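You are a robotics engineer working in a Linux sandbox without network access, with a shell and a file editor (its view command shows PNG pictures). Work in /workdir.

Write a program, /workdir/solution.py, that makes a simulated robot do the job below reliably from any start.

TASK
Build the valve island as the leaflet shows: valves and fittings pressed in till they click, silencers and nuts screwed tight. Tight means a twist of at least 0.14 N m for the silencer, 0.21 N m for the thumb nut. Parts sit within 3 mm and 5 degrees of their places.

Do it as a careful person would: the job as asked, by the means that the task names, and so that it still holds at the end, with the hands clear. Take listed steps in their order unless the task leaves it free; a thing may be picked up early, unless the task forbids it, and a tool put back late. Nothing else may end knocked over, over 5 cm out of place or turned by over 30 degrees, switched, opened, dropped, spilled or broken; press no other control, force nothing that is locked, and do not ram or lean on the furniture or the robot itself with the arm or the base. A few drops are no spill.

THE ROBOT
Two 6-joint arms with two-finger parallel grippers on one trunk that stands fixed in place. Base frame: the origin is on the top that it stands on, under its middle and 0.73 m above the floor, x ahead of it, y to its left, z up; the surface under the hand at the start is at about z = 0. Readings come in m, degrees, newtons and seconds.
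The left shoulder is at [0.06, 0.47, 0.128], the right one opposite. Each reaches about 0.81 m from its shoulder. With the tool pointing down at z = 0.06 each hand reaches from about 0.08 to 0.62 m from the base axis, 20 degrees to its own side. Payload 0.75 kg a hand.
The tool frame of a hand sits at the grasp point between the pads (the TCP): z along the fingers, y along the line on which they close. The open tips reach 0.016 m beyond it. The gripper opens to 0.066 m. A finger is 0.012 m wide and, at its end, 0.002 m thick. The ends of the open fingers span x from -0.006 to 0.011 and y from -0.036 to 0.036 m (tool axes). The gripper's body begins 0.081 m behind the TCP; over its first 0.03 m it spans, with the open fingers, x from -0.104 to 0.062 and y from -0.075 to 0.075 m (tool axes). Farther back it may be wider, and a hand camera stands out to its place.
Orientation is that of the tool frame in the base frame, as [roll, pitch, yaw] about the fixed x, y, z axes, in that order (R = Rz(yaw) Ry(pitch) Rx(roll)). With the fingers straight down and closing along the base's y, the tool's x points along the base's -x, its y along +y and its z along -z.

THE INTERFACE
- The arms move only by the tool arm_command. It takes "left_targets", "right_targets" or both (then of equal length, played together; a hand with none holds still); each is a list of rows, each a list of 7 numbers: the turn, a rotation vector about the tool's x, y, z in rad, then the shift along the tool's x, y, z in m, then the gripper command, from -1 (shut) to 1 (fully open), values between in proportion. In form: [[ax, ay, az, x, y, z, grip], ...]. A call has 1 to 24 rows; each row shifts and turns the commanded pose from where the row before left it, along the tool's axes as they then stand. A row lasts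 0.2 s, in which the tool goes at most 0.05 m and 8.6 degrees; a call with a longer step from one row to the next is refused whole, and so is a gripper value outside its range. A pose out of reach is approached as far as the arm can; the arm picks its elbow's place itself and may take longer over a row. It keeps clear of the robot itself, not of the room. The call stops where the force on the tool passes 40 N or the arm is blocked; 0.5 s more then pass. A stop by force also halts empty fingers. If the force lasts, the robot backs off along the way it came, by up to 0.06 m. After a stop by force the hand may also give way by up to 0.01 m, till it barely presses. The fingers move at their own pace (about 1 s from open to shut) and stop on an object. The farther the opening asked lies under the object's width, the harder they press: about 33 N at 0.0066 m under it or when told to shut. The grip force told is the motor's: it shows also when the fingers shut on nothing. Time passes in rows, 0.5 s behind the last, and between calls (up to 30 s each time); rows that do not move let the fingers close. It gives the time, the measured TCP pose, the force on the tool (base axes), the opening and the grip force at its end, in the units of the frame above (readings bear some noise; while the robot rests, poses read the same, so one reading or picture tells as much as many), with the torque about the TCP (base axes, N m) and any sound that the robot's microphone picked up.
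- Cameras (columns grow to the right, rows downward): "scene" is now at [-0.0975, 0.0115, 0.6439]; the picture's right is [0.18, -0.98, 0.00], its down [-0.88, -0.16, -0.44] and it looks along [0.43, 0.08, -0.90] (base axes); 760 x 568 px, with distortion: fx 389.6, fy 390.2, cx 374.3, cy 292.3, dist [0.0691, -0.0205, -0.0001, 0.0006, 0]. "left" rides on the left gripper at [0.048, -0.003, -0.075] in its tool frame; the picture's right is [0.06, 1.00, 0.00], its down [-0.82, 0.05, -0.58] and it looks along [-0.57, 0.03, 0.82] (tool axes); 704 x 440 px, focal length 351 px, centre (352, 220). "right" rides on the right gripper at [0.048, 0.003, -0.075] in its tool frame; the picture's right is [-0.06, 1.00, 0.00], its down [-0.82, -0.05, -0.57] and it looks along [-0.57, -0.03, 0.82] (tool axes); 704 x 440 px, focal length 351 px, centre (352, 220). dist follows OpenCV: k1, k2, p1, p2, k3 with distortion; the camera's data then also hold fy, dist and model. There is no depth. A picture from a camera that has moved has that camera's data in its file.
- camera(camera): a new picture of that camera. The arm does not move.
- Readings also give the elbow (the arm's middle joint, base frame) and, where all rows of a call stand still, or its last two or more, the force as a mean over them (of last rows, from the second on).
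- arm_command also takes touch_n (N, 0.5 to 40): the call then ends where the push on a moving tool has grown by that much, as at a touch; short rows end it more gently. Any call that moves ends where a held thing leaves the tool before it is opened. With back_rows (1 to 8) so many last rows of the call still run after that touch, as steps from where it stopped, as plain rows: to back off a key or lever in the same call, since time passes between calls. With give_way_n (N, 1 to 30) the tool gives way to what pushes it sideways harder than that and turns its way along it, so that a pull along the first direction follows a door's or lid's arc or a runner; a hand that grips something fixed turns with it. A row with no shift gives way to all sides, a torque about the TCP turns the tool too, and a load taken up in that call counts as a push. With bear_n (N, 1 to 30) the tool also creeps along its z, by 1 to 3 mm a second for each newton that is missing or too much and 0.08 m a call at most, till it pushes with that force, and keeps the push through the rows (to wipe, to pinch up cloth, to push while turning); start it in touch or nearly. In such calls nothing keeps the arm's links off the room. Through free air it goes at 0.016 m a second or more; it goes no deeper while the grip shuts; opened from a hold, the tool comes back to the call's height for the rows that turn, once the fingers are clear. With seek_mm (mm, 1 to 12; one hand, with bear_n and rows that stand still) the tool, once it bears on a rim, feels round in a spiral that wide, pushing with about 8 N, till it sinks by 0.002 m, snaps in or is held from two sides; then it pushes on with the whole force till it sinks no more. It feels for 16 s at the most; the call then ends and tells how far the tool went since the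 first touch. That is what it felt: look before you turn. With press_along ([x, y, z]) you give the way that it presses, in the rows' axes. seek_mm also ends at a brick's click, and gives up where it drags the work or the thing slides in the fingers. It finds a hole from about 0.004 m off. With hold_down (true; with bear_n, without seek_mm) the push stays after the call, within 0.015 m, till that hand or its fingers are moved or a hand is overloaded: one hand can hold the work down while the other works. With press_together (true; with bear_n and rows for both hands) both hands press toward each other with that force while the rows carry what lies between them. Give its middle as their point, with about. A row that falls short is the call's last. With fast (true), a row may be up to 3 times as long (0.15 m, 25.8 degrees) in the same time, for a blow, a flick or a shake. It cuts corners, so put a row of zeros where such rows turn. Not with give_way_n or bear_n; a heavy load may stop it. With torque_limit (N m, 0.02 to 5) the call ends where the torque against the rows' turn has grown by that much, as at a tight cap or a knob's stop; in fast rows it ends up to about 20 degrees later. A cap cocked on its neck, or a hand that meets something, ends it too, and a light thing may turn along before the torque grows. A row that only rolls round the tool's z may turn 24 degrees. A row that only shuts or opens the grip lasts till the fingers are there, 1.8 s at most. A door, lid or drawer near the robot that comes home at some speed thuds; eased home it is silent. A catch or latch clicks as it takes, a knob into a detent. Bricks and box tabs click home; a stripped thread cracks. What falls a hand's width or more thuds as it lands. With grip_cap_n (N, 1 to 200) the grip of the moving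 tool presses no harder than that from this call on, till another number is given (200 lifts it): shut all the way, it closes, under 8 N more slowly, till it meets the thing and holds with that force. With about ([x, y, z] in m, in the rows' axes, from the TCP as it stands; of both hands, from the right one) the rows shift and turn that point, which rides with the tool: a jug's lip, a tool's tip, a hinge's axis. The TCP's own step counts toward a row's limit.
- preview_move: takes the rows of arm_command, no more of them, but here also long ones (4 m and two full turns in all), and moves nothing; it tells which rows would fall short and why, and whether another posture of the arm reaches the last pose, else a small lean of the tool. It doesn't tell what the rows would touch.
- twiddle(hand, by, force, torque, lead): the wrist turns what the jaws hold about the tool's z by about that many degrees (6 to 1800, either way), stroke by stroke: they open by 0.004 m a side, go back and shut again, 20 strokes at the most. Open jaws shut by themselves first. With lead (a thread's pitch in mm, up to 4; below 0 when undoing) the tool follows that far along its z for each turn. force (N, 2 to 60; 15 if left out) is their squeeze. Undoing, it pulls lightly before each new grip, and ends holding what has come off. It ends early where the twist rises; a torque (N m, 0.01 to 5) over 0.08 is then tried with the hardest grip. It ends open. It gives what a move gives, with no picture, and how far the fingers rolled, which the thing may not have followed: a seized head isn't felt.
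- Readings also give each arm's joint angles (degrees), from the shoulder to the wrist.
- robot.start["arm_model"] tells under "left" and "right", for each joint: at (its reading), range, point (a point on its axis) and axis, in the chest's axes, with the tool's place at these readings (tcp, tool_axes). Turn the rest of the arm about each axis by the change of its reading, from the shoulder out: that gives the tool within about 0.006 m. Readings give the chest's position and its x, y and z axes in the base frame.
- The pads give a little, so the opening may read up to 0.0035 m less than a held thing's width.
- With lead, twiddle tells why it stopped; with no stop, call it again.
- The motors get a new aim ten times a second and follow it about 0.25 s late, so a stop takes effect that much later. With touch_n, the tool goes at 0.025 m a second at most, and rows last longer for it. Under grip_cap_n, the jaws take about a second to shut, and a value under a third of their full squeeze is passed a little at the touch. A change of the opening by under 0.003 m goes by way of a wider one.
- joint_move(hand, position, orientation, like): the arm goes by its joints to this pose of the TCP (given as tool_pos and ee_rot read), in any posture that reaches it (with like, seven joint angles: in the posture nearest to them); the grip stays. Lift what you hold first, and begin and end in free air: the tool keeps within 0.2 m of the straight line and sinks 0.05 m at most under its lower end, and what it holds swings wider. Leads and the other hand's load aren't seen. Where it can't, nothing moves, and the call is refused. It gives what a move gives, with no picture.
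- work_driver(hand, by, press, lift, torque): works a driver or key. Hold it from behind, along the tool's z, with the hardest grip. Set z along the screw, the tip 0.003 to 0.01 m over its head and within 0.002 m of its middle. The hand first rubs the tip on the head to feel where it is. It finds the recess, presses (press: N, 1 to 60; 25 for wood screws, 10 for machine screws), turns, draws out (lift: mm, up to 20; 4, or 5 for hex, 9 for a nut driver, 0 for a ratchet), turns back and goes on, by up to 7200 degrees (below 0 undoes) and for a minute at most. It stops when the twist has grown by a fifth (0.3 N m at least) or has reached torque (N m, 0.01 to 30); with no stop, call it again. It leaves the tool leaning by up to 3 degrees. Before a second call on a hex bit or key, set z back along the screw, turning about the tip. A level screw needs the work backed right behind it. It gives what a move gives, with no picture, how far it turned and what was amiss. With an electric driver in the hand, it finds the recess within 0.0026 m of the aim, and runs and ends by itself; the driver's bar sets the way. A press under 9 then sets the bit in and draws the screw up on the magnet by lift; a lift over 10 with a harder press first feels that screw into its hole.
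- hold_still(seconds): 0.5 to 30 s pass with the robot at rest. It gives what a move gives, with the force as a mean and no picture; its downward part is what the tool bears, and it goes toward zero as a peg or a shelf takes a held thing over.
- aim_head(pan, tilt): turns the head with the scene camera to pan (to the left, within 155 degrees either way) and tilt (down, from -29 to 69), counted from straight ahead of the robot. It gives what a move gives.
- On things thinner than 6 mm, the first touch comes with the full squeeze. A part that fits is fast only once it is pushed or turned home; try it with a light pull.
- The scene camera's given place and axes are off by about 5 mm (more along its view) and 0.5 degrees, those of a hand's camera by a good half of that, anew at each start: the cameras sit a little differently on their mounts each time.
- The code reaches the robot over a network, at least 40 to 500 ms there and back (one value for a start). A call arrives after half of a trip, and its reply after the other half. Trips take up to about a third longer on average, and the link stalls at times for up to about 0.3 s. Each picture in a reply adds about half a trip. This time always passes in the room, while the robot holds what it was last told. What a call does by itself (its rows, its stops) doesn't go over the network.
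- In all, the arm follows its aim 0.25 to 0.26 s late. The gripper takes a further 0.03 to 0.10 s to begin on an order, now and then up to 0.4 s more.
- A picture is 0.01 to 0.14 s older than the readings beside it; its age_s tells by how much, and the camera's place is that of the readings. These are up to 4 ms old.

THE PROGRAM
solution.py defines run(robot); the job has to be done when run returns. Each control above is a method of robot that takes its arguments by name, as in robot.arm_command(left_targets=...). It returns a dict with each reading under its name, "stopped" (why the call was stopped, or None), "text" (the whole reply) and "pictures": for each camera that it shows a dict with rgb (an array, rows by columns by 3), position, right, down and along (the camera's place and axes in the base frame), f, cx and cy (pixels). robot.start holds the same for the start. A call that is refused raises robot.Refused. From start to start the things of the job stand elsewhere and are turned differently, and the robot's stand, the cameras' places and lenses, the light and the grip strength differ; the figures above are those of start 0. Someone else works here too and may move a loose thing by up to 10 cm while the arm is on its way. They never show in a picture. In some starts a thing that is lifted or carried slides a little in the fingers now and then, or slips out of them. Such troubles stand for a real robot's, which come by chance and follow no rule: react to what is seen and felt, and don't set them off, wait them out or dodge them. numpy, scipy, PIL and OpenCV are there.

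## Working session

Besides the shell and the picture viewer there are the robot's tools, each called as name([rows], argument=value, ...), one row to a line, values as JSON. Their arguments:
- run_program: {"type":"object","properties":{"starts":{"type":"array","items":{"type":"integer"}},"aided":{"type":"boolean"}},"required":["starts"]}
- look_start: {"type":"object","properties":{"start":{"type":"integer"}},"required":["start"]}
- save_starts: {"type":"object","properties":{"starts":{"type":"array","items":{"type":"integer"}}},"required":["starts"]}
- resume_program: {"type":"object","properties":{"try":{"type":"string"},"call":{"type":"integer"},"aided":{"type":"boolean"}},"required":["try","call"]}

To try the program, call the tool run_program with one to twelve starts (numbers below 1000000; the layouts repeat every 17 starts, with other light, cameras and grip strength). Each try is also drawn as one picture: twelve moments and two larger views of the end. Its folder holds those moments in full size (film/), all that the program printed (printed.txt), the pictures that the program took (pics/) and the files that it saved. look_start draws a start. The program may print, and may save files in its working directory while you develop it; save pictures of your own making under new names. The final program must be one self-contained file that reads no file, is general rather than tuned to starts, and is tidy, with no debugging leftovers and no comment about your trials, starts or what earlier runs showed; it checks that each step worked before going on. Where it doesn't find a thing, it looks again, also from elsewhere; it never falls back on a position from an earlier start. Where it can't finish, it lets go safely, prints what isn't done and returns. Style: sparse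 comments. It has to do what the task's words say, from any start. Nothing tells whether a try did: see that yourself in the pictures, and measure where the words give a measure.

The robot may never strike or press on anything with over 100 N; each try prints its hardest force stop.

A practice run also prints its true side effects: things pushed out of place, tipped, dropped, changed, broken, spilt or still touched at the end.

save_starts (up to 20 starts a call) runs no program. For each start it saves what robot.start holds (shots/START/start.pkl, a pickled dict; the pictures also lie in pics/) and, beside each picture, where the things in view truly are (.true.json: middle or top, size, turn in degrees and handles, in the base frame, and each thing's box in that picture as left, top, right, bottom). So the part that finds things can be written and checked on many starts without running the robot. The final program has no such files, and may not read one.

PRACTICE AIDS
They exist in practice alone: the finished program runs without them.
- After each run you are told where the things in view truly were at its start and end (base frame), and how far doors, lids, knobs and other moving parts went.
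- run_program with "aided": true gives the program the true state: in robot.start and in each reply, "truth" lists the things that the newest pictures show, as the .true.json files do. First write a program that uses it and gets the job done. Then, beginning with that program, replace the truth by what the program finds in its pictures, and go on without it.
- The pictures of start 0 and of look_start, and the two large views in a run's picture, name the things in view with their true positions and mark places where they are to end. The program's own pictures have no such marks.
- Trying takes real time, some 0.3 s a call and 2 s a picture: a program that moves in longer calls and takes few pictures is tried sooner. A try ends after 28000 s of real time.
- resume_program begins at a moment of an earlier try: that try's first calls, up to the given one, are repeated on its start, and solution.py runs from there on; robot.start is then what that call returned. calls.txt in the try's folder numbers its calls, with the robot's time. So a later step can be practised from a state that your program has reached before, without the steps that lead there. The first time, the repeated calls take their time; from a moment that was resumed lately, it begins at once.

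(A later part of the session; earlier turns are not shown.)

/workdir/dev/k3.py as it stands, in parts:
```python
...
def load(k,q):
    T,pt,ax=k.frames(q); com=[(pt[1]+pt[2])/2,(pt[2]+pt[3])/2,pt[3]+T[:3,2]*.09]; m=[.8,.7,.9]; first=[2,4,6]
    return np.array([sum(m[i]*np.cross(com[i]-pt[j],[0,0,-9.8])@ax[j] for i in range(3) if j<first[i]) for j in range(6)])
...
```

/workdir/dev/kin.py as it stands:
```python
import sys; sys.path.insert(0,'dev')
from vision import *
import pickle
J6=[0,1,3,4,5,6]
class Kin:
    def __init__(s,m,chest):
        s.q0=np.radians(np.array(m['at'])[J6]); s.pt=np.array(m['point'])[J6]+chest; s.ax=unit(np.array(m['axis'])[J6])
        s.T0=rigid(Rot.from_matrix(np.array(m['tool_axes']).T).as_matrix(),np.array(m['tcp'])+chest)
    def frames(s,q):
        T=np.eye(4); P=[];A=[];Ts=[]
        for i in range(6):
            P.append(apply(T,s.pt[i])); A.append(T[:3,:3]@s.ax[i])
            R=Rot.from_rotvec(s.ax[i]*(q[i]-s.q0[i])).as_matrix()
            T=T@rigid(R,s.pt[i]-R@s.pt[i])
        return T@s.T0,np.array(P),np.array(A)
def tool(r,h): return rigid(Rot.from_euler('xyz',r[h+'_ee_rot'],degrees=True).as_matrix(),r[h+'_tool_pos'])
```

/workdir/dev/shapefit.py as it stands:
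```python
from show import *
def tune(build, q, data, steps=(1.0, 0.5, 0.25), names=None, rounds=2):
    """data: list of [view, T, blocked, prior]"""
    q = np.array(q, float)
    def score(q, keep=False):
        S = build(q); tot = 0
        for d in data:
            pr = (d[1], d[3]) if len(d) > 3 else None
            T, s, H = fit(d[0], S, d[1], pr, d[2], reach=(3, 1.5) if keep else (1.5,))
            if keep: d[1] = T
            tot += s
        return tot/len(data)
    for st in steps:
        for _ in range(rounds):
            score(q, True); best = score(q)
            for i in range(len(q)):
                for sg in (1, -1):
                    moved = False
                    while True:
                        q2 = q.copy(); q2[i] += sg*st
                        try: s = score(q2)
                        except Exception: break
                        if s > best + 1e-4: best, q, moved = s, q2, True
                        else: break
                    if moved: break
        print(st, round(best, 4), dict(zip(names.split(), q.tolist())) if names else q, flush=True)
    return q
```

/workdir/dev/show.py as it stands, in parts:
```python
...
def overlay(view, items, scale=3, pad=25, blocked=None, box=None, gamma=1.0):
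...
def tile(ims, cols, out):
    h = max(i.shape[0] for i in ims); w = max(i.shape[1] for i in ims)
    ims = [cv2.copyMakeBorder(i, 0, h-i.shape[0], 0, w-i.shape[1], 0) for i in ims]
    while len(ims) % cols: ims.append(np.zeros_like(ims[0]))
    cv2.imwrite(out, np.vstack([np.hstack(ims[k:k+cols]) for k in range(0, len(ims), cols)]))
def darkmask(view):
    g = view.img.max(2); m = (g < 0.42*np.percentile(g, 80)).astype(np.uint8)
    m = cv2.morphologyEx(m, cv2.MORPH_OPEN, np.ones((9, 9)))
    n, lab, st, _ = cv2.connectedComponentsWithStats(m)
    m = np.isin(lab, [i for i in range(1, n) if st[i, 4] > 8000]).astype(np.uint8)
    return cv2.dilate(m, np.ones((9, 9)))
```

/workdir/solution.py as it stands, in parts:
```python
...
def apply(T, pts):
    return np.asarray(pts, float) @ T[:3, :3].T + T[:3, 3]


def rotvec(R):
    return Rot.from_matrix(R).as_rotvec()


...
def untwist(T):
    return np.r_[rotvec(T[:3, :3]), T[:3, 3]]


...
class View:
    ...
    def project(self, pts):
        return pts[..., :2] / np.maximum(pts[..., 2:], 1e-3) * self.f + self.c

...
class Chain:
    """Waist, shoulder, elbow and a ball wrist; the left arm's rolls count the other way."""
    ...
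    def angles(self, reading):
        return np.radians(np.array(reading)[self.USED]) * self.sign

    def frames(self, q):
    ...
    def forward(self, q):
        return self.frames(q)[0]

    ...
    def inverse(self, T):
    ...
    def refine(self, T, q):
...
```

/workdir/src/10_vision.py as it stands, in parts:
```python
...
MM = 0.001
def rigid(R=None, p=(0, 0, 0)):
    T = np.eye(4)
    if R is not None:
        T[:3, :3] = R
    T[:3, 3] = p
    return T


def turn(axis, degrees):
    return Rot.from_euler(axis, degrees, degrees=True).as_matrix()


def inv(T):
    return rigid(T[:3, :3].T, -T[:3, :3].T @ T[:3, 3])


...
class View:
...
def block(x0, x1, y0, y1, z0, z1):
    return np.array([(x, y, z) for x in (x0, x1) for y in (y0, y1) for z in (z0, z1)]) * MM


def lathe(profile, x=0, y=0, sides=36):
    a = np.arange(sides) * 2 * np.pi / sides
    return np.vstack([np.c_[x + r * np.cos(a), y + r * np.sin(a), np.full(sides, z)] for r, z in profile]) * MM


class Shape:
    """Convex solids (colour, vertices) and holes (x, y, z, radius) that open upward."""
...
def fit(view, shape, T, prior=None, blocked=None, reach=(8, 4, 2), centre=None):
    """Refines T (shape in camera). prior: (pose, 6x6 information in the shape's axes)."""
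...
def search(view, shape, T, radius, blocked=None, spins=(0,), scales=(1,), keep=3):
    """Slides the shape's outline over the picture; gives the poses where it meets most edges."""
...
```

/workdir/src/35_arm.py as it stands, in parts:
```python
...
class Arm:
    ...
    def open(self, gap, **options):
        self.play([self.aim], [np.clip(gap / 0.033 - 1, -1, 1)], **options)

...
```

View /workdir/v/a.png

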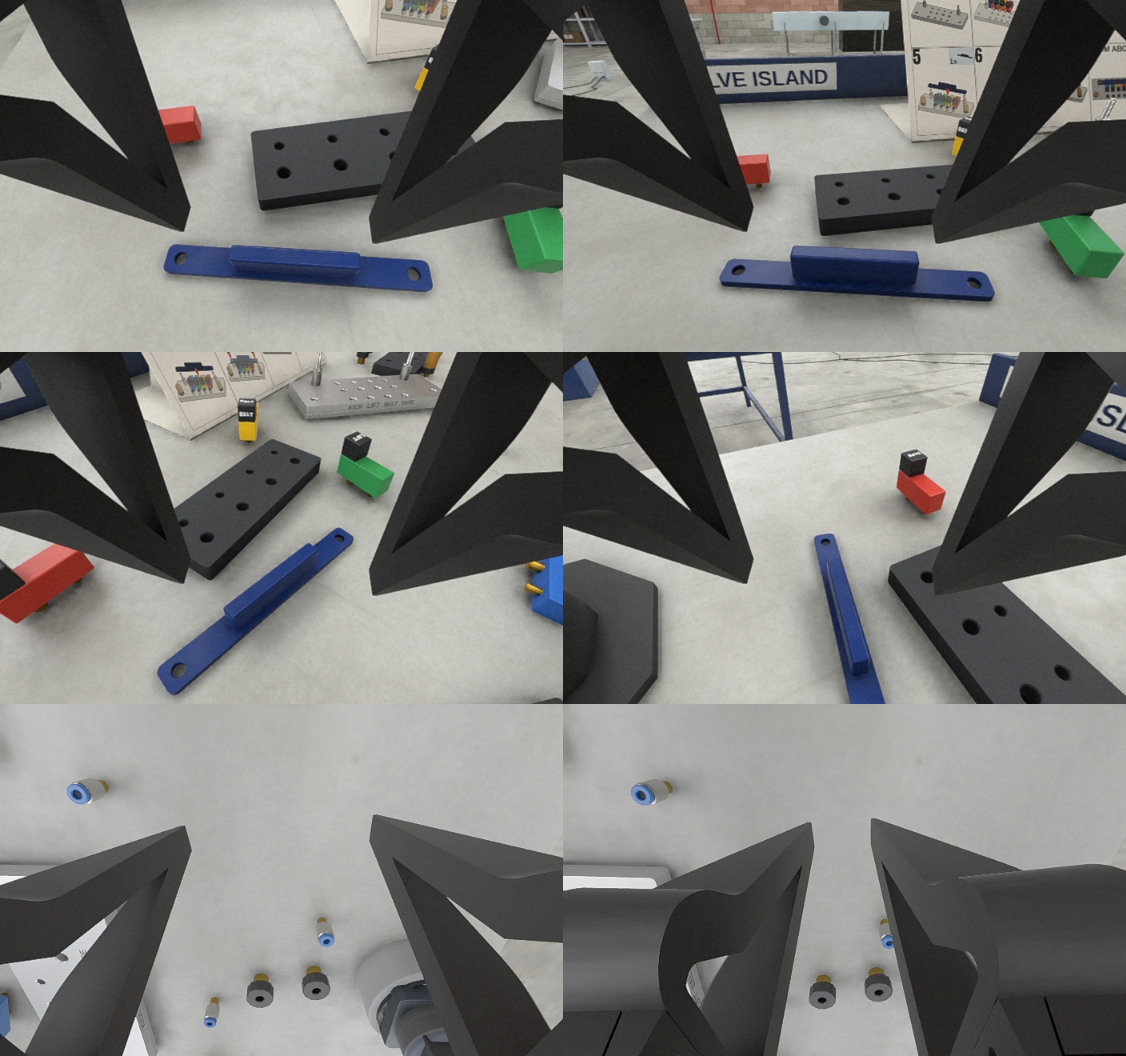

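```bash
cd /workdir; cat > dev/p2.py <<'E'
from kin import *
from shapefit import *
from models import *
np.set_printoptions(precision=2,suppress=True,linewidth=200)
L=pickle.load(open('runs/007_start1/log.pkl','rb'))
def rail(q=(11,6,45,5.5,88,5,29.8,100)):
    w,t,rl,rw,hx,rh,top,l=q
    return Shape([('navy',np.vstack([lathe([(4,0),(4,t)],x,y,12) for x in(4-l,l-4) for y in(4-w,w-4)])),('navy',block(-rl,rl,-rw,rw,t,top))],[(x,0,t,rh) for x in(-hx,hx)],2*MM)
ims=[]
for build,names,ids,W in((rail,'w t rl rw hx rh top l',range(7,11),rigid(turn('z',78),[.3,.409,0])),):
    S=build(); D=[]
    for i in ids:
        v=View(L[i]['pic']); b=None; info=np.diag([100.]*3+[1e3]*3)
        T,s,H=max((fit(v,S,T,(T,info),b) for T in search(v,S,inv(v.read)@W,70,b,(-4,-2,0,2,4),(.92,.96,1,1.04,1.08),6)),key=lambda r:r[1])
        D.append([v,T,b,info]); print(round(s,2),end=' ')
    q=tune(build,build.__defaults__[0],D,names=names,steps=(.6,.3,.15))
    ims+=[overlay(d[0],[(build(q),d[1])],2,pad=6,blocked=d[2])[::-1,::-1] for d in D[:4]]
tile(ims,2,'v/a.png')
E
python dev/p2.py
```

```text
0.66 0.7 0.67 0.74 0.6 0.7235 {'w': 11.0, 't': 5.4, 'rl': 44.4, 'rw': 5.5, 'hx': 88.6, 'rh': 5.0, 'top': 29.2, 'l': 100.6}
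0.3 0.7256 {'w': 11.0, 't': 5.4, 'rl': 44.699999999999996, 'rw': 5.5, 'hx': 88.89999999999999, 'rh': 5.0, 'top': 29.2, 'l': 100.6}
0.15 0.7256 {'w': 11.0, 't': 5.4, 'rl': 44.699999999999996, 'rw': 5.5, 'hx': 88.89999999999999, 'rh': 4.85, 'top': 29.05, 'l': 100.6}
```

View /workdir/v/a.png

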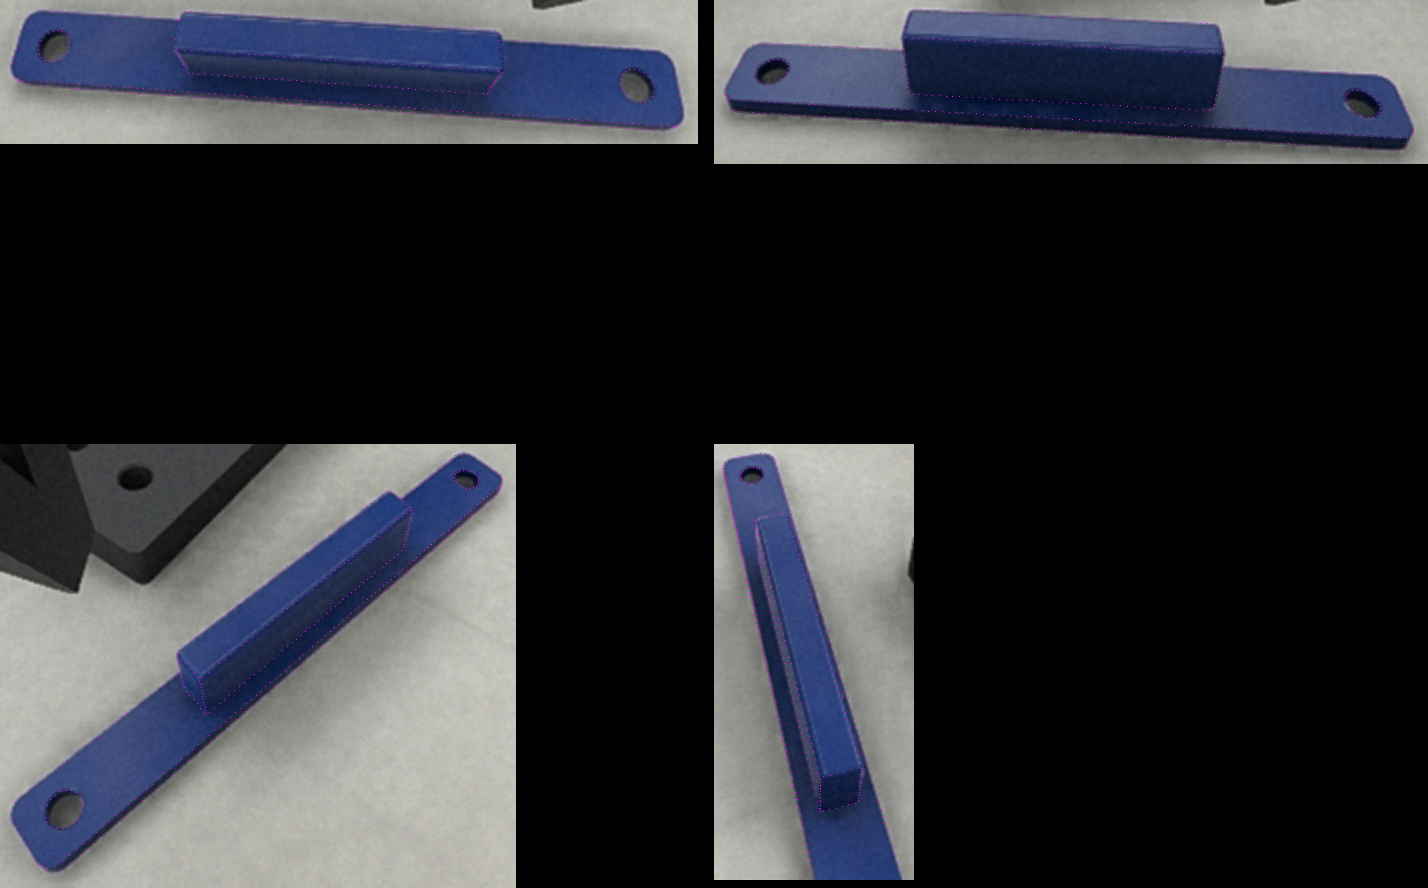

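```bash
cd /workdir; cat > dev/p3.py <<'E'
from kin import *
from shapefit import *
np.set_printoptions(precision=2,suppress=True,linewidth=200)
def man(q=(22,4.4,5.9,5.9,88,30,7.5,49,3.75,75.5,128,46,0,-36,30,112,-26)):
    H,r1,r2,r3,sx,sy,pr,ph,tr,top,hx,hy,z0,yf,yb,xs,ys=q
    plate=np.vstack([lathe([(4,z0),(4,H)],x,y,12) for x in(-hx,hx) for y in(-hy,hy)])
    sol=[('metal',plate)]
    for x in(-sx,sx): sol+=[('metal',lathe([(pr,H),(pr,ph)],x,sy,20)),('metal',lathe([(tr,ph),(tr,top-1),(tr-1,top)],x,sy,16))]
    holes=[(x,y,H,r) for x in(-48,-16,16,48) for y,r in((yb,r1),(0,r2),(yf,r2))]+[(x,ys,H,r3) for x in(-xs,xs)]
    return Shape(sol,holes,3*MM)
L=pickle.load(open('runs/007_start1/log.pkl','rb'))
S=man(); D=[];W=rigid(turn('z',-131),[.386,-.006,0])
for i in (4,5):
    v=View(L[i]['pic']); b=darkmask(v); info=np.diag([100.]*3+[1e3]*3)
    T,s,H=max((fit(v,S,T,(T,info),b) for T in search(v,S,inv(v.read)@W,70,b,(-4,-2,0,2,4),(.92,.96,1,1.04,1.08),6)),key=lambda r:r[1])
    D.append([v,T,b,info]); print(round(s,2),end=' ')
ims=[overlay(d[0],[(S,d[1])],2,pad=6,blocked=d[2])[::-1,::-1] for d in D[:2]]
tile(ims,1,'v/a.png')
E
python dev/p3.py
```

```text
0.63 0.68 
```

View /workdir/v/a.png

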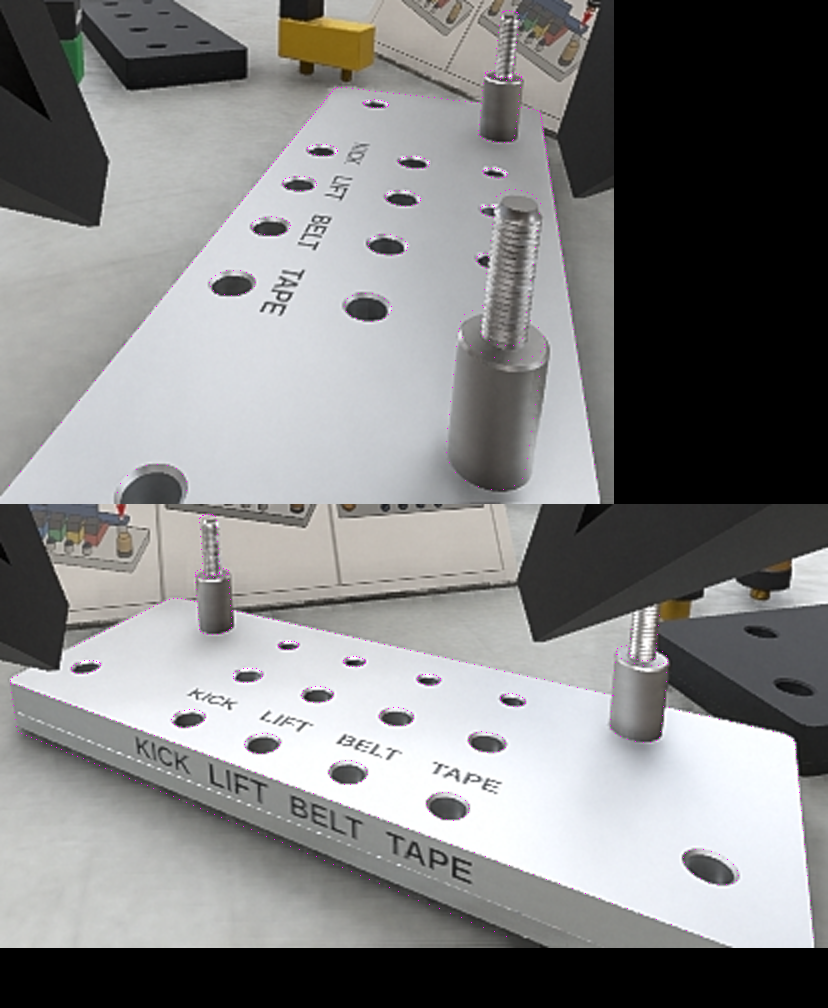

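```bash
cd /workdir; cat >> dev/p3.py <<'E'
R=pickle.load(open('dev/sweep.pkl','rb')); print(R[0].keys(),len(R))
q0=list(man.__defaults__[0]); q0[12]=3.5
LL=pickle.load(open('runs/005_start9/log.pkl','rb'))
for d in [d for d in R if d['st']==9][::4]:
    l=[l for l in LL if np.allclose(View(l['pic']).read,d['read'],atol=1e-4)][0]; v=View(l['pic'])
    D.append([v,d['T']@rigid(None,[0,0,.001]),darkmask(v),info])
print(len(D))
q=tune(man,q0,D,names='H r1 r2 r3 sx sy pr ph tr top hx hy z0 yf yb xs ys',steps=(.5,.25),rounds=1)
E
time python dev/p3.py
```

```text
0.63 0.68 dict_keys(['T', 's', 'H', 'st', 'h', 'r', 'read']) 102
11
0.5 0.7007 {'H': 23.0, 'r1': 4.4, 'r2': 5.9, 'r3': 5.9, 'sx': 88.0, 'sy': 30.5, 'pr': 8.0, 'ph': 49.0, 'tr': 3.75, 'top': 75.0, 'hx': 128.0, 'hy': 46.0, 'z0': 3.5, 'yf': -36.0, 'yb': 30.0, 'xs': 112.0, 'ys': -26.0}
0.25 0.7172 {'H': 23.0, 'r1': 4.15, 'r2': 5.65, 'r3': 5.9, 'sx': 87.75, 'sy': 30.5, 'pr': 8.0, 'ph': 48.75, 'tr': 3.75, 'top': 75.0, 'hx': 128.0, 'hy': 46.25, 'z0': 3.75, 'yf': -35.75, 'yb': 30.25, 'xs': 112.0, 'ys': -26.0}
real	0m8.058s
user	0m7.914s
sys	0m0.179s
```

```bash
cd /workdir; python - <<'E'
import pickle,numpy as np
np.set_printoptions(precision=2,suppress=True,linewidth=200)
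L=pickle.load(open('runs/008_start1/log.pkl','rb'))
B,seq=L[0]; print(np.degrees(B))
for a,dq,f in seq: print('%5.2f'%a,np.degrees(dq)*np.sign(B),np.degrees(dq-a*B)*np.sign(B),f)
E
head -c 1500 runs/008_start1/calls.txt
python - <<'E'
import sys; sys.path.insert(0,'/workdir/dev')
from show import *; import pickle
L=pickle.load(open('/workdir/runs/007_start1/log.pkl','rb'))
ims=[cv2.resize((255*(L[i]['pic']['rgb'][::-1,::-1,::-1]/255.)**.6).astype(np.uint8),None,fx=.8,fy=.8) for i in (15,16,17,18)]
tile(ims,2,'/workdir/v/a.png')
E
```

```text
[ 0.3  0.6 -0.6  0.2  0.2  0.3]
 0.00 [-0.26 -0.45 -0.33  0.13  0.22  0.23] [-0.26 -0.45 -0.33  0.13  0.22  0.23] [-3.3 -8.3 -1.7]
 0.50 [-0.14 -0.23 -0.13  0.16  0.07  0.15] [-0.29 -0.53 -0.43  0.06 -0.03 -0.  ] [-3.3 -5.9 -2.2]
 1.00 [0.09 0.07 0.21 0.16 0.11 0.18] [-0.21 -0.53 -0.39 -0.04 -0.09 -0.12] [-3.9 -8.2 -1.5]
 1.50 [0.3  0.32 0.47 0.16 0.12 0.29] [-0.15 -0.58 -0.43 -0.14 -0.18 -0.16] [-4.  -8.4 -1.3]
 2.00 [0.37 0.82 1.12 0.38 0.6  0.35] [-0.23 -0.38 -0.08 -0.02  0.2  -0.25] [-3.5 -7.8 -1.5]
 2.50 [0.57 0.96 1.19 0.29 0.59 0.65] [-0.18 -0.54 -0.31 -0.21  0.09 -0.1 ] [-2.9 -7.2 -1. ]
 3.00 [0.82 1.27 1.43 0.35 0.6  0.8 ] [-0.08 -0.53 -0.37 -0.25 -0.   -0.1 ] [-3.6 -8.7 -1.9]
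 2.50 [0.85 1.22 1.34 0.3  0.47 0.83] [ 0.1  -0.28 -0.16 -0.2  -0.03  0.08] [-0.8 -3.  -1.4]
 2.00 [0.86 1.24 1.38 0.3  0.49 0.84] [ 0.26  0.04  0.18 -0.1   0.09  0.24] [2.3 3.2 0.9]
 1.50 [0.83 1.3  1.47 0.35 0.61 0.81] [0.38 0.4  0.57 0.05 0.31 0.36] [0.4 3.3 0.2]
 1.00 [0.81 1.21 1.24 0.35 0.47 0.59] [0.51 0.61 0.64 0.15 0.27 0.29] [3.7 7.1 1.6]
 0.50 [0.69 1.18 0.61 0.23 0.06 0.38] [ 0.54  0.88  0.31  0.13 -0.04  0.23] [4.3 9.8 0.9]
 0.00 [0.5  1.14 0.73 0.22 0.22 0.18] [0.5  1.14 0.73 0.22 0.22 0.18] [3.9 8.6 0.2]
-0.50 [ 0.21  0.75  0.23  0.22  0.11 -0.1 ] [0.36 1.05 0.53 0.32 0.21 0.05] [ 5.2 10.   1.2]
-1.00 [ 0.05  0.51 -0.01  0.22  0.11 -0.27] [0.35 1.11 0.59 0.42 0.31 0.03] [4.1 9.8 0.2]
-1.50 [ 0.05  0.15 -0.43 -0.25 -0.14 -0.25] [0.5  1.05 0.47 0.05 0.16 0.2 ] [4.2 8.6 0.5]
-2.00 [-0.14 -0.13 -0.53 -0.3  -0.04 -0.43] [0.46 1.07 0.67 0.1  0.36 0.17] [3.7 9.8 1.2]
-2.50 [-0.33 -0.28 -0.69 -0.3  -0.06 -0.62] [0.42 1.22 0.81 0.2  0.44 0.13] [4.7 8.1 0.4]
-3.00 [-0.52 -0.54 -0.79 -0.27 -0.04 -0.91] [ 0.38  1.26  1.01  0.33  0.56 -0.01] [3.6 7.1 0.8]
-3.00 [-0.55 -0.56 -0.81 -0.27 -0.03 -0.84] [0.35 1.24 0.99 0.33 0.57 0.06] [3.2 7.4 0.4]
-3.00 [-0.56 -0.58 -0.83 -0.27 -0.03 -0.85] [0.34 1.22 0.97 0.33 0.57 0.05] [ 2.9  6.6 -0.2]
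 0.00 [-0.13 -0.5  -0.21 -0.17  0.1  -0.43] [-0.13 -0.5  -0.21 -0.17  0.1  -0.43] [-4.2 -8.5 -2. ]
 0.25 [-0.11 -0.47 -0.16 -0.17  0.12 -0.31] [-0.18 -0.62 -0.31 -0.22  0.07 -0.38] [-1.3 -5.9 -1.2]
 0.50 [-0.01 -0.22  0.03 -0.2   0.19 -0.2 ] [-0.16 -0.52 -0.27 -0.3   0.09 -0.35] [-2.5 -6.1 -0.6]
-1.50 [-0.03 -0.24 -0.6  -0.05 -0.16 -0.33] [0.42 0.66 0.3  0.25 0.14 0.12] [3.9 7.7 0.6]
-1.75 [-0.14 -0.26 -0.87 -0.17 -0.22 -0.54] [ 0.38  0.79  0.18  0.18  0.13 -0.01] [ 2.   4.7 -1.3]
 1.00 [ 0.16 -0.19 -0.17 -0.06  0.01  0.36] [-0.14 -0.79 -0.77 -0.26 -0.19  0.06] [-3.6 -8.1 -2.7]
 1.25 [ 0.19  0.1   0.14 -0.06  0.02  0.39] [-0.18 -0.65 -0.61 -0.31 -0.23  0.02] [-3.3 -9.  -1.6]
 1.25 [ 0.2   0.15  0.24 -0.06  0.07  0.4 ] [-0.17 -0.6  -0.51 -0.31 -0.18  0.03] [-2.8 -8.4 -2.4]
 0.00 [ 0.21  0.1   0.15 -0.09  0.18  0.41] [ 0.21  0.1   0.15 -0.09  0.18  0.41] [-0.6 -1.4 -0.5]
 0.00 [ 0.21  0.1   0.17 -0.09  0.19  0.41] [ 0.21  0.1   0.17 -0.09  0.19  0.41] [-1.6 -2.  -0.5]
1 4.8 s arm_command
2 7.1 s arm_command
3 8.1 s arm_command
4 9.1 s arm_command
5 10.0 s arm_command
6 11.0 s arm_command
7 11.9 s arm_command
8 12.9 s arm_command
9 13.8 s arm_command
10 14.8 s arm_command
11 15.7 s arm_command
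12 16.7 s arm_command
13 17.6 s arm_command
14 18.6 s arm_command
15 19.6 s arm_command
16 20.5 s arm_command
17 21.5 s arm_command
18 22.4 s arm_command
19 23.4 s arm_command
20 24.4 s arm_command
21 25.3 s arm_command
22 26.3 s arm_command
23 27.2 s arm_command
24 28.3 s arm_command
25 29.2 s arm_command
26 30.2 s arm_command
27 31.2 s arm_command
28 32.2 s arm_command
29 33.1 s arm_command
30 34.1 s arm_command
31 35.1 s arm_command
32 36.0 s arm_command
33 37.0 s arm_command
34 40.1 s arm_command
35 41.1 s arm_command
36 42.1 s arm_command
37 43.0 s arm_command
38 44.0 s arm_command
39 44.9 s arm_command
40 45.9 s arm_command
41 46.8 s arm_command
42 47.8 s arm_command
43 48.7 s arm_command
44 49.7 s arm_command
45 50.7 s arm_command
46 51.6 s arm_command
47 52.6 s arm_command
48 53.5 s arm_command
49 54.5 s arm_command
50 55.4 s arm_command
51 56.4 s arm_command
52 57.4 s arm_command
53 58.3 s arm_command
54 59.3 s arm_command
55 60.2 s arm_command
56 61.2 s arm_command
57 62.1 s arm_command
58 63.1 s arm_command
59 64.0 s arm_command
60 65.0 s arm_command
61 65.9 s arm_command
62 66.9 s arm_command
63 67.9 s arm_command
64 68.8 s arm_command
65 69.8 s arm_command
```

View /workdir/v/a.png

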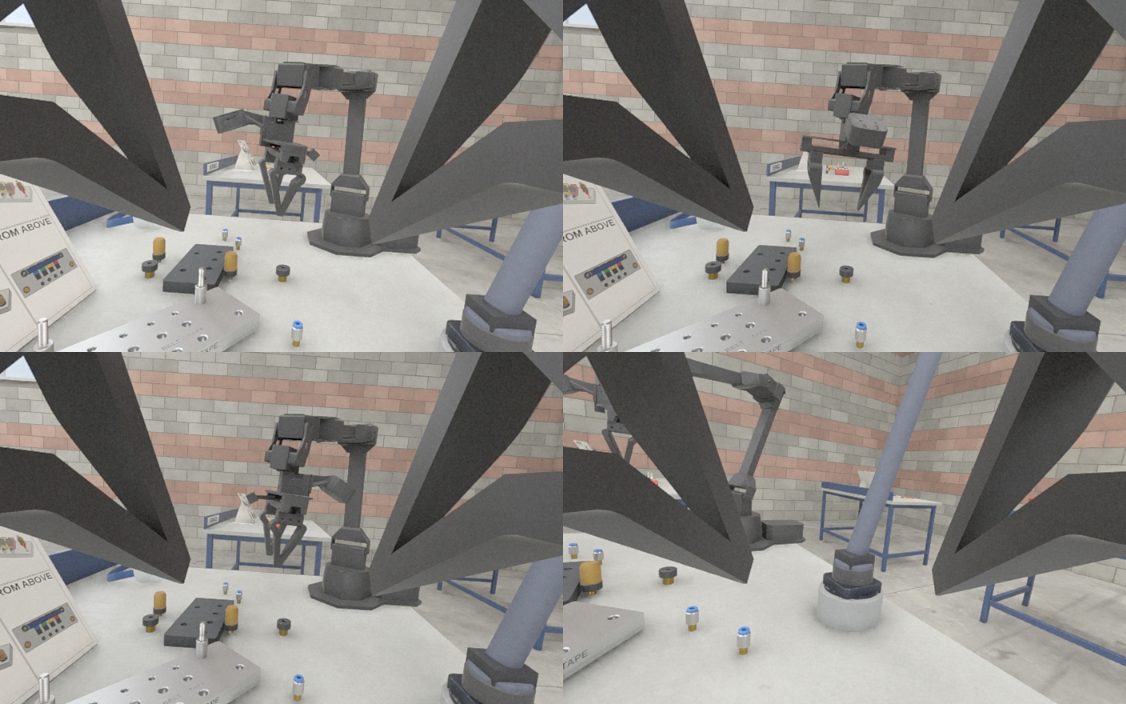

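```bash
cd /workdir; cat > src/20_parts.py <<'E'


def slab(x, y, z0, z1):
    return np.vstack([lathe([(4, z0), (4, z1)], i * (x - 4), j * (y - 4), 12) for i in (-1, 1) for j in (-1, 1)])


def valve(colour):
    return Shape([(colour, block(-10.8, 10.8, -30, 30, 11, 36.8)), ('black', block(-10.7, 10.7, -30, -8.6, 36.8, 58.8)),
                  ('brass', lathe([(4.7, 0), (4.7, 11)], 0, -12, 16)), ('brass', lathe([(3.3, 0), (3.3, 11)], 0, 18, 16))])


def fingers(gap):
    tip = [(8.73, 0, 16), (-3.25, 0, 16), (6.73, 1.65, 16), (-3.25, 1.65, 16)]
    root = [(-16.2, 3.6, -20), (13.9, 17.8, -20), (13.9, 3.6, -20), (-16.2, 17.8, -20)]
    return [(np.array(tip + root) * MM + [0, gap / 2, 0]) * [1, side, 1] for side in (-1, 1)]


STATIONS = {'kick': -48, 'lift': -16, 'belt': 16, 'tape': 48}
SHAPES = {
    'manifold': Shape([('metal', slab(132, 50, 4.5, 24))]
                      + [('metal', lathe([(7.9, 24), (7.9, 49.8)], x, 30, 20)) for x in (-88, 88)]
                      + [('metal', lathe([(3.8, 49.8), (3.8, 75), (2.8, 76)], x, 30, 16)) for x in (-88, 88)],
                      [(x, y, 24, r) for x in STATIONS.values() for y, r in ((30, 4.3), (0, 5.8), (-36, 5.8))]
                      + [(x, -26, 24, 5.9) for x in (-112, 112)], 3 * MM),
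    'kick': valve('blue'), 'lift': valve('green'), 'belt': valve('yellow'), 'tape': valve('red'),
    'fitting': Shape([('brass', lathe([(4.8, 0), (4.8, 11)])), ('metal', lathe([(7.5, 11), (7.5, 25.7), (6.3, 27.2)])),
                      ('blue', lathe([(6.6, 27.2), (6.6, 31)]))], [(0, 0, 31, 2.8)]),
    'silencer': Shape([('brass', lathe([(4.3, 0), (4.3, 9.3)])), ('black', lathe([(12.8, 9.3), (12.8, 19.7)])),
                       ('bronze', lathe([(12, 19.7), (12, 45), (9, 51)]))]),
    'rail': Shape([('navy', slab(100, 11, 0, 5.4)), ('navy', block(-44.7, 44.7, -5.6, 5.6, 5.4, 29.5))],
                  [(x, 0, 5.4, 4.8) for x in (-88, 88)], 2 * MM),
    'nut': Shape([('brass', lathe([(8.7, 0), (8.7, 15)])), ('black', lathe([(13.8, 15), (13.8, 27)]))], [(0, 0, 27, 4.5)]),
}
# The leaflet's steps: each part with its seat on the manifold (mm).
STEPS = ([(name, (x, 12, 13)) for name, x in STATIONS.items()] + [('fitting', (x, -36, 13)) for x in STATIONS.values()]
         + [('silencer', (x, -26, 15)) for x in (-112, 112)] + [('rail', (0, 30, 50))] + [('nut', (x, 30, 55)) for x in (-88, 88)])
E
cat > src/35_arm.py <<'E'


def pointing(p, yaw=0.0, pitch=0.0):
    """Tool pose with the fingers down; a positive pitch lowers the camera's side."""
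    return rigid(turn('z', yaw) @ turn('y', 180 - pitch), p)


def moved(T, d):
    return rigid(T[:3, :3], T[:3, 3] + d)


def raised(T, dz):
    return moved(T, [0, 0, dz])


def between(A, B, s):
    spin = rotvec(A[:3, :3].T @ B[:3, :3])
    return rigid(A[:3, :3] @ Rot.from_rotvec(spin * s).as_matrix(), A[:3, 3] + (B - A)[:3, 3] * s)


def eased(n):
    s = np.arange(1, n + 1) / n
    return (s + s * s * (3 - 2 * s)) / 2


class Arm:
    """Works in true poses: what the motors read, corrected by a learnt offset and sag of each joint."""
    STICK = np.radians([0.27, 0.55, 0.5, 0.13, 0.15, 0.22])
    DOUBT = np.radians([2] * 6 + [1.5, 2, 3])

    def __init__(self, robot, side):
        self.robot, self.side = robot, side
        self.chain = Chain(robot.start['arm_model'][side], np.array(robot.start['chest position']))
        self.error = np.zeros(9)
        self.grip = 1.0
        self.heard = ''
        self.note(robot.start)
        self.aim = self.q.copy()
        self.mount = inv(self.chain.forward(self.q)) @ View(robot.start['pictures'][side]).read
        self.lens = self.mount

    def note(self, reply):
        self.reply = reply
        R = Rot.from_euler('xyz', reply[self.side + '_ee_rot'], degrees=True).as_matrix()
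        self.q = self.chain.refine(rigid(R, reply[self.side + '_tool_pos']), self.chain.angles(reply[self.side + '_joint angles']))
        self.gap = reply[self.side + '_finger_gap']
        self.force = np.array(reply[self.side + '_wrist_force'])
        self.heard += reply['text'].lower()
        return reply

    def slack(self, q, error=None):
        e = self.error if error is None else error
        T, points, axes = self.chain.frames(q)
        load = (np.cross(T[:3, 3] - points, [0, 0, -1]) * axes).sum(1)
        return e[:6] + load * np.array([0, e[6], e[7], e[8], e[8], 0])

    def pose(self, error=None):
        return self.chain.forward(self.q + self.slack(self.q, error))

    def eye(self, error=None):
        return self.pose(error) @ self.lens

    def solve(self, T):
        q = self.chain.inverse(T)
        return None if q is None else q - self.slack(q - self.error[:6])

    def play(self, aims, **options):
        rows, T = [], self.chain.forward(self.aim)
        for q in aims:
            T1 = self.chain.forward(q)
            rows.append([float(v) for v in untwist(inv(T) @ T1)] + [float(self.grip)])
            T = T1
        for part in np.array_split(rows, (len(rows) + 23) // 24):
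            self.note(self.robot.arm_command(**{self.side + '_targets': part.tolist()}, **options))
            if self.reply['stopped']:
                self.aim = self.q.copy()
                return False
        self.aim = np.array(aims[-1])
        return True

    def track(self, path, **options):
        """Follows joint angles, each aim led by the joint's friction."""
        lead, last, aims = self.aim - self.q, self.q, []
        driven = np.zeros(6, bool)
        for q in path:
            going = np.abs(q - last) > 3e-4
            lead = np.where(going, np.sign(q - last) * self.STICK, lead)
            last = np.where(going, q, last)
            driven |= going
            aims.append(last + lead)
        done = self.play(aims, **options)
        if done:
            self.aim = self.q + np.where(driven, lead, np.clip(self.aim - self.q, -self.STICK, self.STICK))
        return done

    def nudge(self, T, gain=0.7):
        miss = self.solve(T) - self.q
        going = np.abs(miss) > np.radians([0.035, 0.06, 0.06, 0.07, 0.07, 0.15])
        lead = np.where(going, np.sign(miss) * self.STICK, self.aim - self.q)
        start = self.q + np.where(going, 0.6 * lead + 0.4 * (self.aim - self.q), lead)
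        end = self.q + lead + gain * miss * going
        if self.play([start + s * (end - start) for s in np.linspace(0, 1, 5)]):
            self.aim = self.q + np.clip(self.aim - self.q, -1.1 * self.STICK, 1.1 * self.STICK)

    def settle(self, T, within=0.5 * MM, tries=6):
        for _ in range(tries):
            now = self.pose()
            miss, spin = T[:3, 3] - now[:3, 3], np.linalg.norm(rotvec(now[:3, :3].T @ T[:3, :3]))
            if np.linalg.norm(miss[:2]) < within and abs(miss[2]) < 3 * within and spin < 16 * within:
                return True
            self.nudge(T)
        return False

    def line(self, T, step=0.02, **options):
        T0 = self.pose()
        n = int(max(np.linalg.norm(T[:3, 3] - T0[:3, 3]) / step, np.linalg.norm(rotvec(T0[:3, :3].T @ T[:3, :3])) / 0.08)) + 3
        return self.track([self.solve(between(T0, T, s)) for s in eased(n)], **options)

    def swing(self, T, **options):
        q0, q1 = self.q, self.solve(T)
        poses = [self.chain.forward(q) for q in np.linspace(q0, q1, 12)]
        steps = np.array([untwist(inv(a) @ b) for a, b in zip(poses, poses[1:])])
        n = int(11 * max(np.linalg.norm(steps[:, :3], axis=1).max() / 0.1, np.linalg.norm(steps[:, 3:], axis=1).max() / 0.03)) + 3
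        return self.track(list(q0 + eased(n)[:, None] * (q1 - q0)), **options)

    def jaws(self, gap, **options):
        self.grip = np.clip(gap / 0.033 - 1, -1, 1)
        self.play([self.aim], **options)

    def look(self):
        view = View(self.robot.camera(camera=self.side)['pictures'][self.side])
        self.q = self.chain.refine(view.read @ inv(self.mount), self.q)
        return view

    def shade(self, view):
        mask = np.zeros((view.h, view.w), np.uint8)
        g = self.gap / 2 / MM
        knuckles = [block(-22, 17, s * (g + 4), s * (g + 75), -45, -23) for s in (-1, 1)]
        for solid in fingers(self.gap) + [np.vstack([f[4:], k]) for f, k in zip(fingers(self.gap), [k[np.abs(k[:, 1]) < (g + 5) * MM] for k in knuckles])] + knuckles:
            cam = apply(inv(self.lens), solid)
            cv2.fillConvexPoly(mask, cv2.convexHull(np.clip(view.project(cam), -4000, 4000).astype(np.int32)), 1)
        return cv2.dilate(mask, np.ones((7, 7)))

    def find_fingers(self, view):
        """The fingertips in the picture tell where the camera sits on the hand."""
        shape = Shape([('black', f) for f in fingers(self.gap)])
        shape.weight *= (shape.p[:, 2] > -18 * MM) * np.where(shape.p[:, 2] > 15.9 * MM, 4, 1)
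        shape.crease[:] = False
        T0 = inv(self.mount)
        prior = T0, np.diag([1 / 0.004 ** 2] * 3 + [1 / 0.004 ** 2] * 3)
        starts = search(view, shape, T0, 50, scales=(0.93, 0.965, 1, 1.035, 1.07), keep=5)
        T, score, _ = max((fit(view, shape, T, prior) for T in starts), key=lambda found: found[1])
        if score > 0.6:
            self.lens = inv(T)
        return score
E
cat > build.sh <<'E'
#!/bin/bash
cd /workdir; cat src/*.py > dev/core.py; cat dev/core.py "$@" > solution.py; python -m py_compile solution.py && wc -l solution.py
E
chmod +x build.sh; ./build.sh
cat > dev/t1.py <<'E'
import sys,time,pickle; sys.path.insert(0,'dev')
from core import *
from show import tile
np.set_printoptions(precision=2,suppress=True,linewidth=200)
class R: pass
ims=[]
for s in list(range(17)):
    r=R(); r.start=pickle.load(open(f'shots/{s}/start.pkl','rb'))
    for h in('left','right'):
        a=Arm(r,h); v=View(r.start['pictures'][h]); t=time.time(); sc=a.find_fingers(v)
        print(s,h,round(sc,2),untwist(a.lens@inv(a.mount))*[57,57,57,1e3,1e3,1e3],round(time.time()-t,2))
r=R(); r.start=pickle.load(open(f'shots/9/start.pkl','rb')); a=Arm(r,'right')
F=[l for l in pickle.load(open('runs/005_start9/log.pkl','rb')) if l['tag']=='finger' and l['h']=='right']
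for l in F[:4]:
    v=View(l['pic']); a.gap=l['r']['right_finger_gap']; print(a.find_fingers(v),untwist(a.lens@inv(a.mount))*[57,57,57,1e3,1e3,1e3])
    im=(255*(v.rgb[...,::-1]/255.)**.6).astype(np.uint8); cv2.drawContours(im,cv2.findContours(a.shade(v),cv2.RETR_LIST,1)[0],-1,(0,0,255)); ims.append(cv2.resize(im,None,fx=.7,fy=.7))
tile(ims,2,'v/a.png')
E
python dev/t1.py
```

```text
497 solution.py
0 left 0.71 [ 0.14  0.02 -0.18  2.24 -1.11 -4.44] 0.16
0 right 0.72 [-0.02 -0.02  0.04 -5.18 -2.03  2.56] 0.16
1 left 0.69 [ 0.1  -0.01 -0.11 -2.15 -0.72 -1.69] 0.16
1 right 0.69 [-0.04 -0.    0.02 -1.25  0.13 -0.46] 0.16
2 left 0.7 [-0.19  0.    0.22  1.78  1.58 -4.43] 0.15
2 right 0.69 [ 0.05 -0.04  0.02 -4.83 -2.78  7.3 ] 0.15
3 left 0.72 [-0.16 -0.01  0.16  1.28 -0.71 -2.39] 0.16
3 right 0.71 [ 0.1  -0.03 -0.1   3.46 -0.43 -3.89] 0.17
4 left 0.69 [-0.12  0.03  0.11 -1.24 -0.28 -3.65] 0.16
4 right 0.67 [ 0.05 -0.04 -0.06 -0.93  1.09  2.15] 0.16
5 left 0.61 [ 0.06 -0.01 -0.03 -5.2   0.57 -2.11] 0.16
5 right 0.71 [ 0.22 -0.03 -0.13  1.05  0.06  1.22] 0.17
6 left 0.73 [ 0.04 -0.01 -0.07  2.69 -1.65 -5.56] 0.16
6 right 0.61 [ 0.03 -0.13 -0.08 -7.12 -0.83  6.97] 0.16
7 left 0.71 [ 0.07 -0.02 -0.08  0.52 -0.76  1.5 ] 0.16
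7 right 0.7 [ 0.12  0.02 -0.08 -2.37  1.43 -3.65] 0.17
8 left 0.69 [-0.06 -0.03  0.08 -4.15  0.09  3.23] 0.16
8 right 0.7 [-0.01 -0.03  0.11 -0.   -2.68  1.96] 0.16
9 left 0.62 [-0.05 -0.01  0.06  0.15 -2.23 -4.1 ] 0.16
9 right 0.67 [ 0.06 -0.03 -0.09 -1.26  0.77 -1.44] 0.16
10 left 0.67 [-0.16 -0.04  0.18 -0.62  0.98 -1.79] 0.16
10 right 0.7 [ 0.07  0.   -0.04 -4.47  0.08  2.95] 0.16
11 left 0.67 [ 0.04 -0.08 -0.03 -1.6  -2.03  0.73] 0.16
11 right 0.69 [ 0.21  0.03 -0.21 -2.58 -0.63 -2.84] 0.16
12 left 0.71 [-0.06  0.02 -0.   -3.    3.25  4.18] 0.16
12 right 0.68 [ 0.19 -0.06 -0.17 -2.56 -0.65  2.04] 0.16
13 left 0.67 [ 0.02  0.04 -0.02  2.24 -2.86 -3.5 ] 0.16
13 right 0.7 [ 0.09 -0.04 -0.1  -3.26 -1.75  3.24] 0.16
14 left 0.57 [ 0.  0.  0. -0.  0.  0.] 0.16
14 right 0.66 [ 0.07 -0.09 -0.08 -7.04  1.74  5.39] 0.16
15 left 0.67 [-0.17 -0.06  0.18  0.17 -0.92 -0.71] 0.16
15 right 0.65 [-0.03 -0.07  0.07 -0.21 -2.85  1.99] 0.17
16 left 0.66 [-0.13 -0.01  0.2  -2.45 -2.85  2.94] 0.16
16 right 0.68 [ 0.   -0.04 -0.07 -1.36  1.89  3.28] 0.16
0.7089630784671913 [ 0.06 -0.   -0.06 -1.23  0.78 -1.38]
0.7283251446763971 [ 0.06  0.02 -0.06 -1.24  0.78 -1.27]
0.7584055448144256 [ 0.05  0.05 -0.06 -1.3   0.78 -1.04]
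0.7941003827853553 [ 0.08  0.1  -0.09 -0.9   0.8  -1.83]
```

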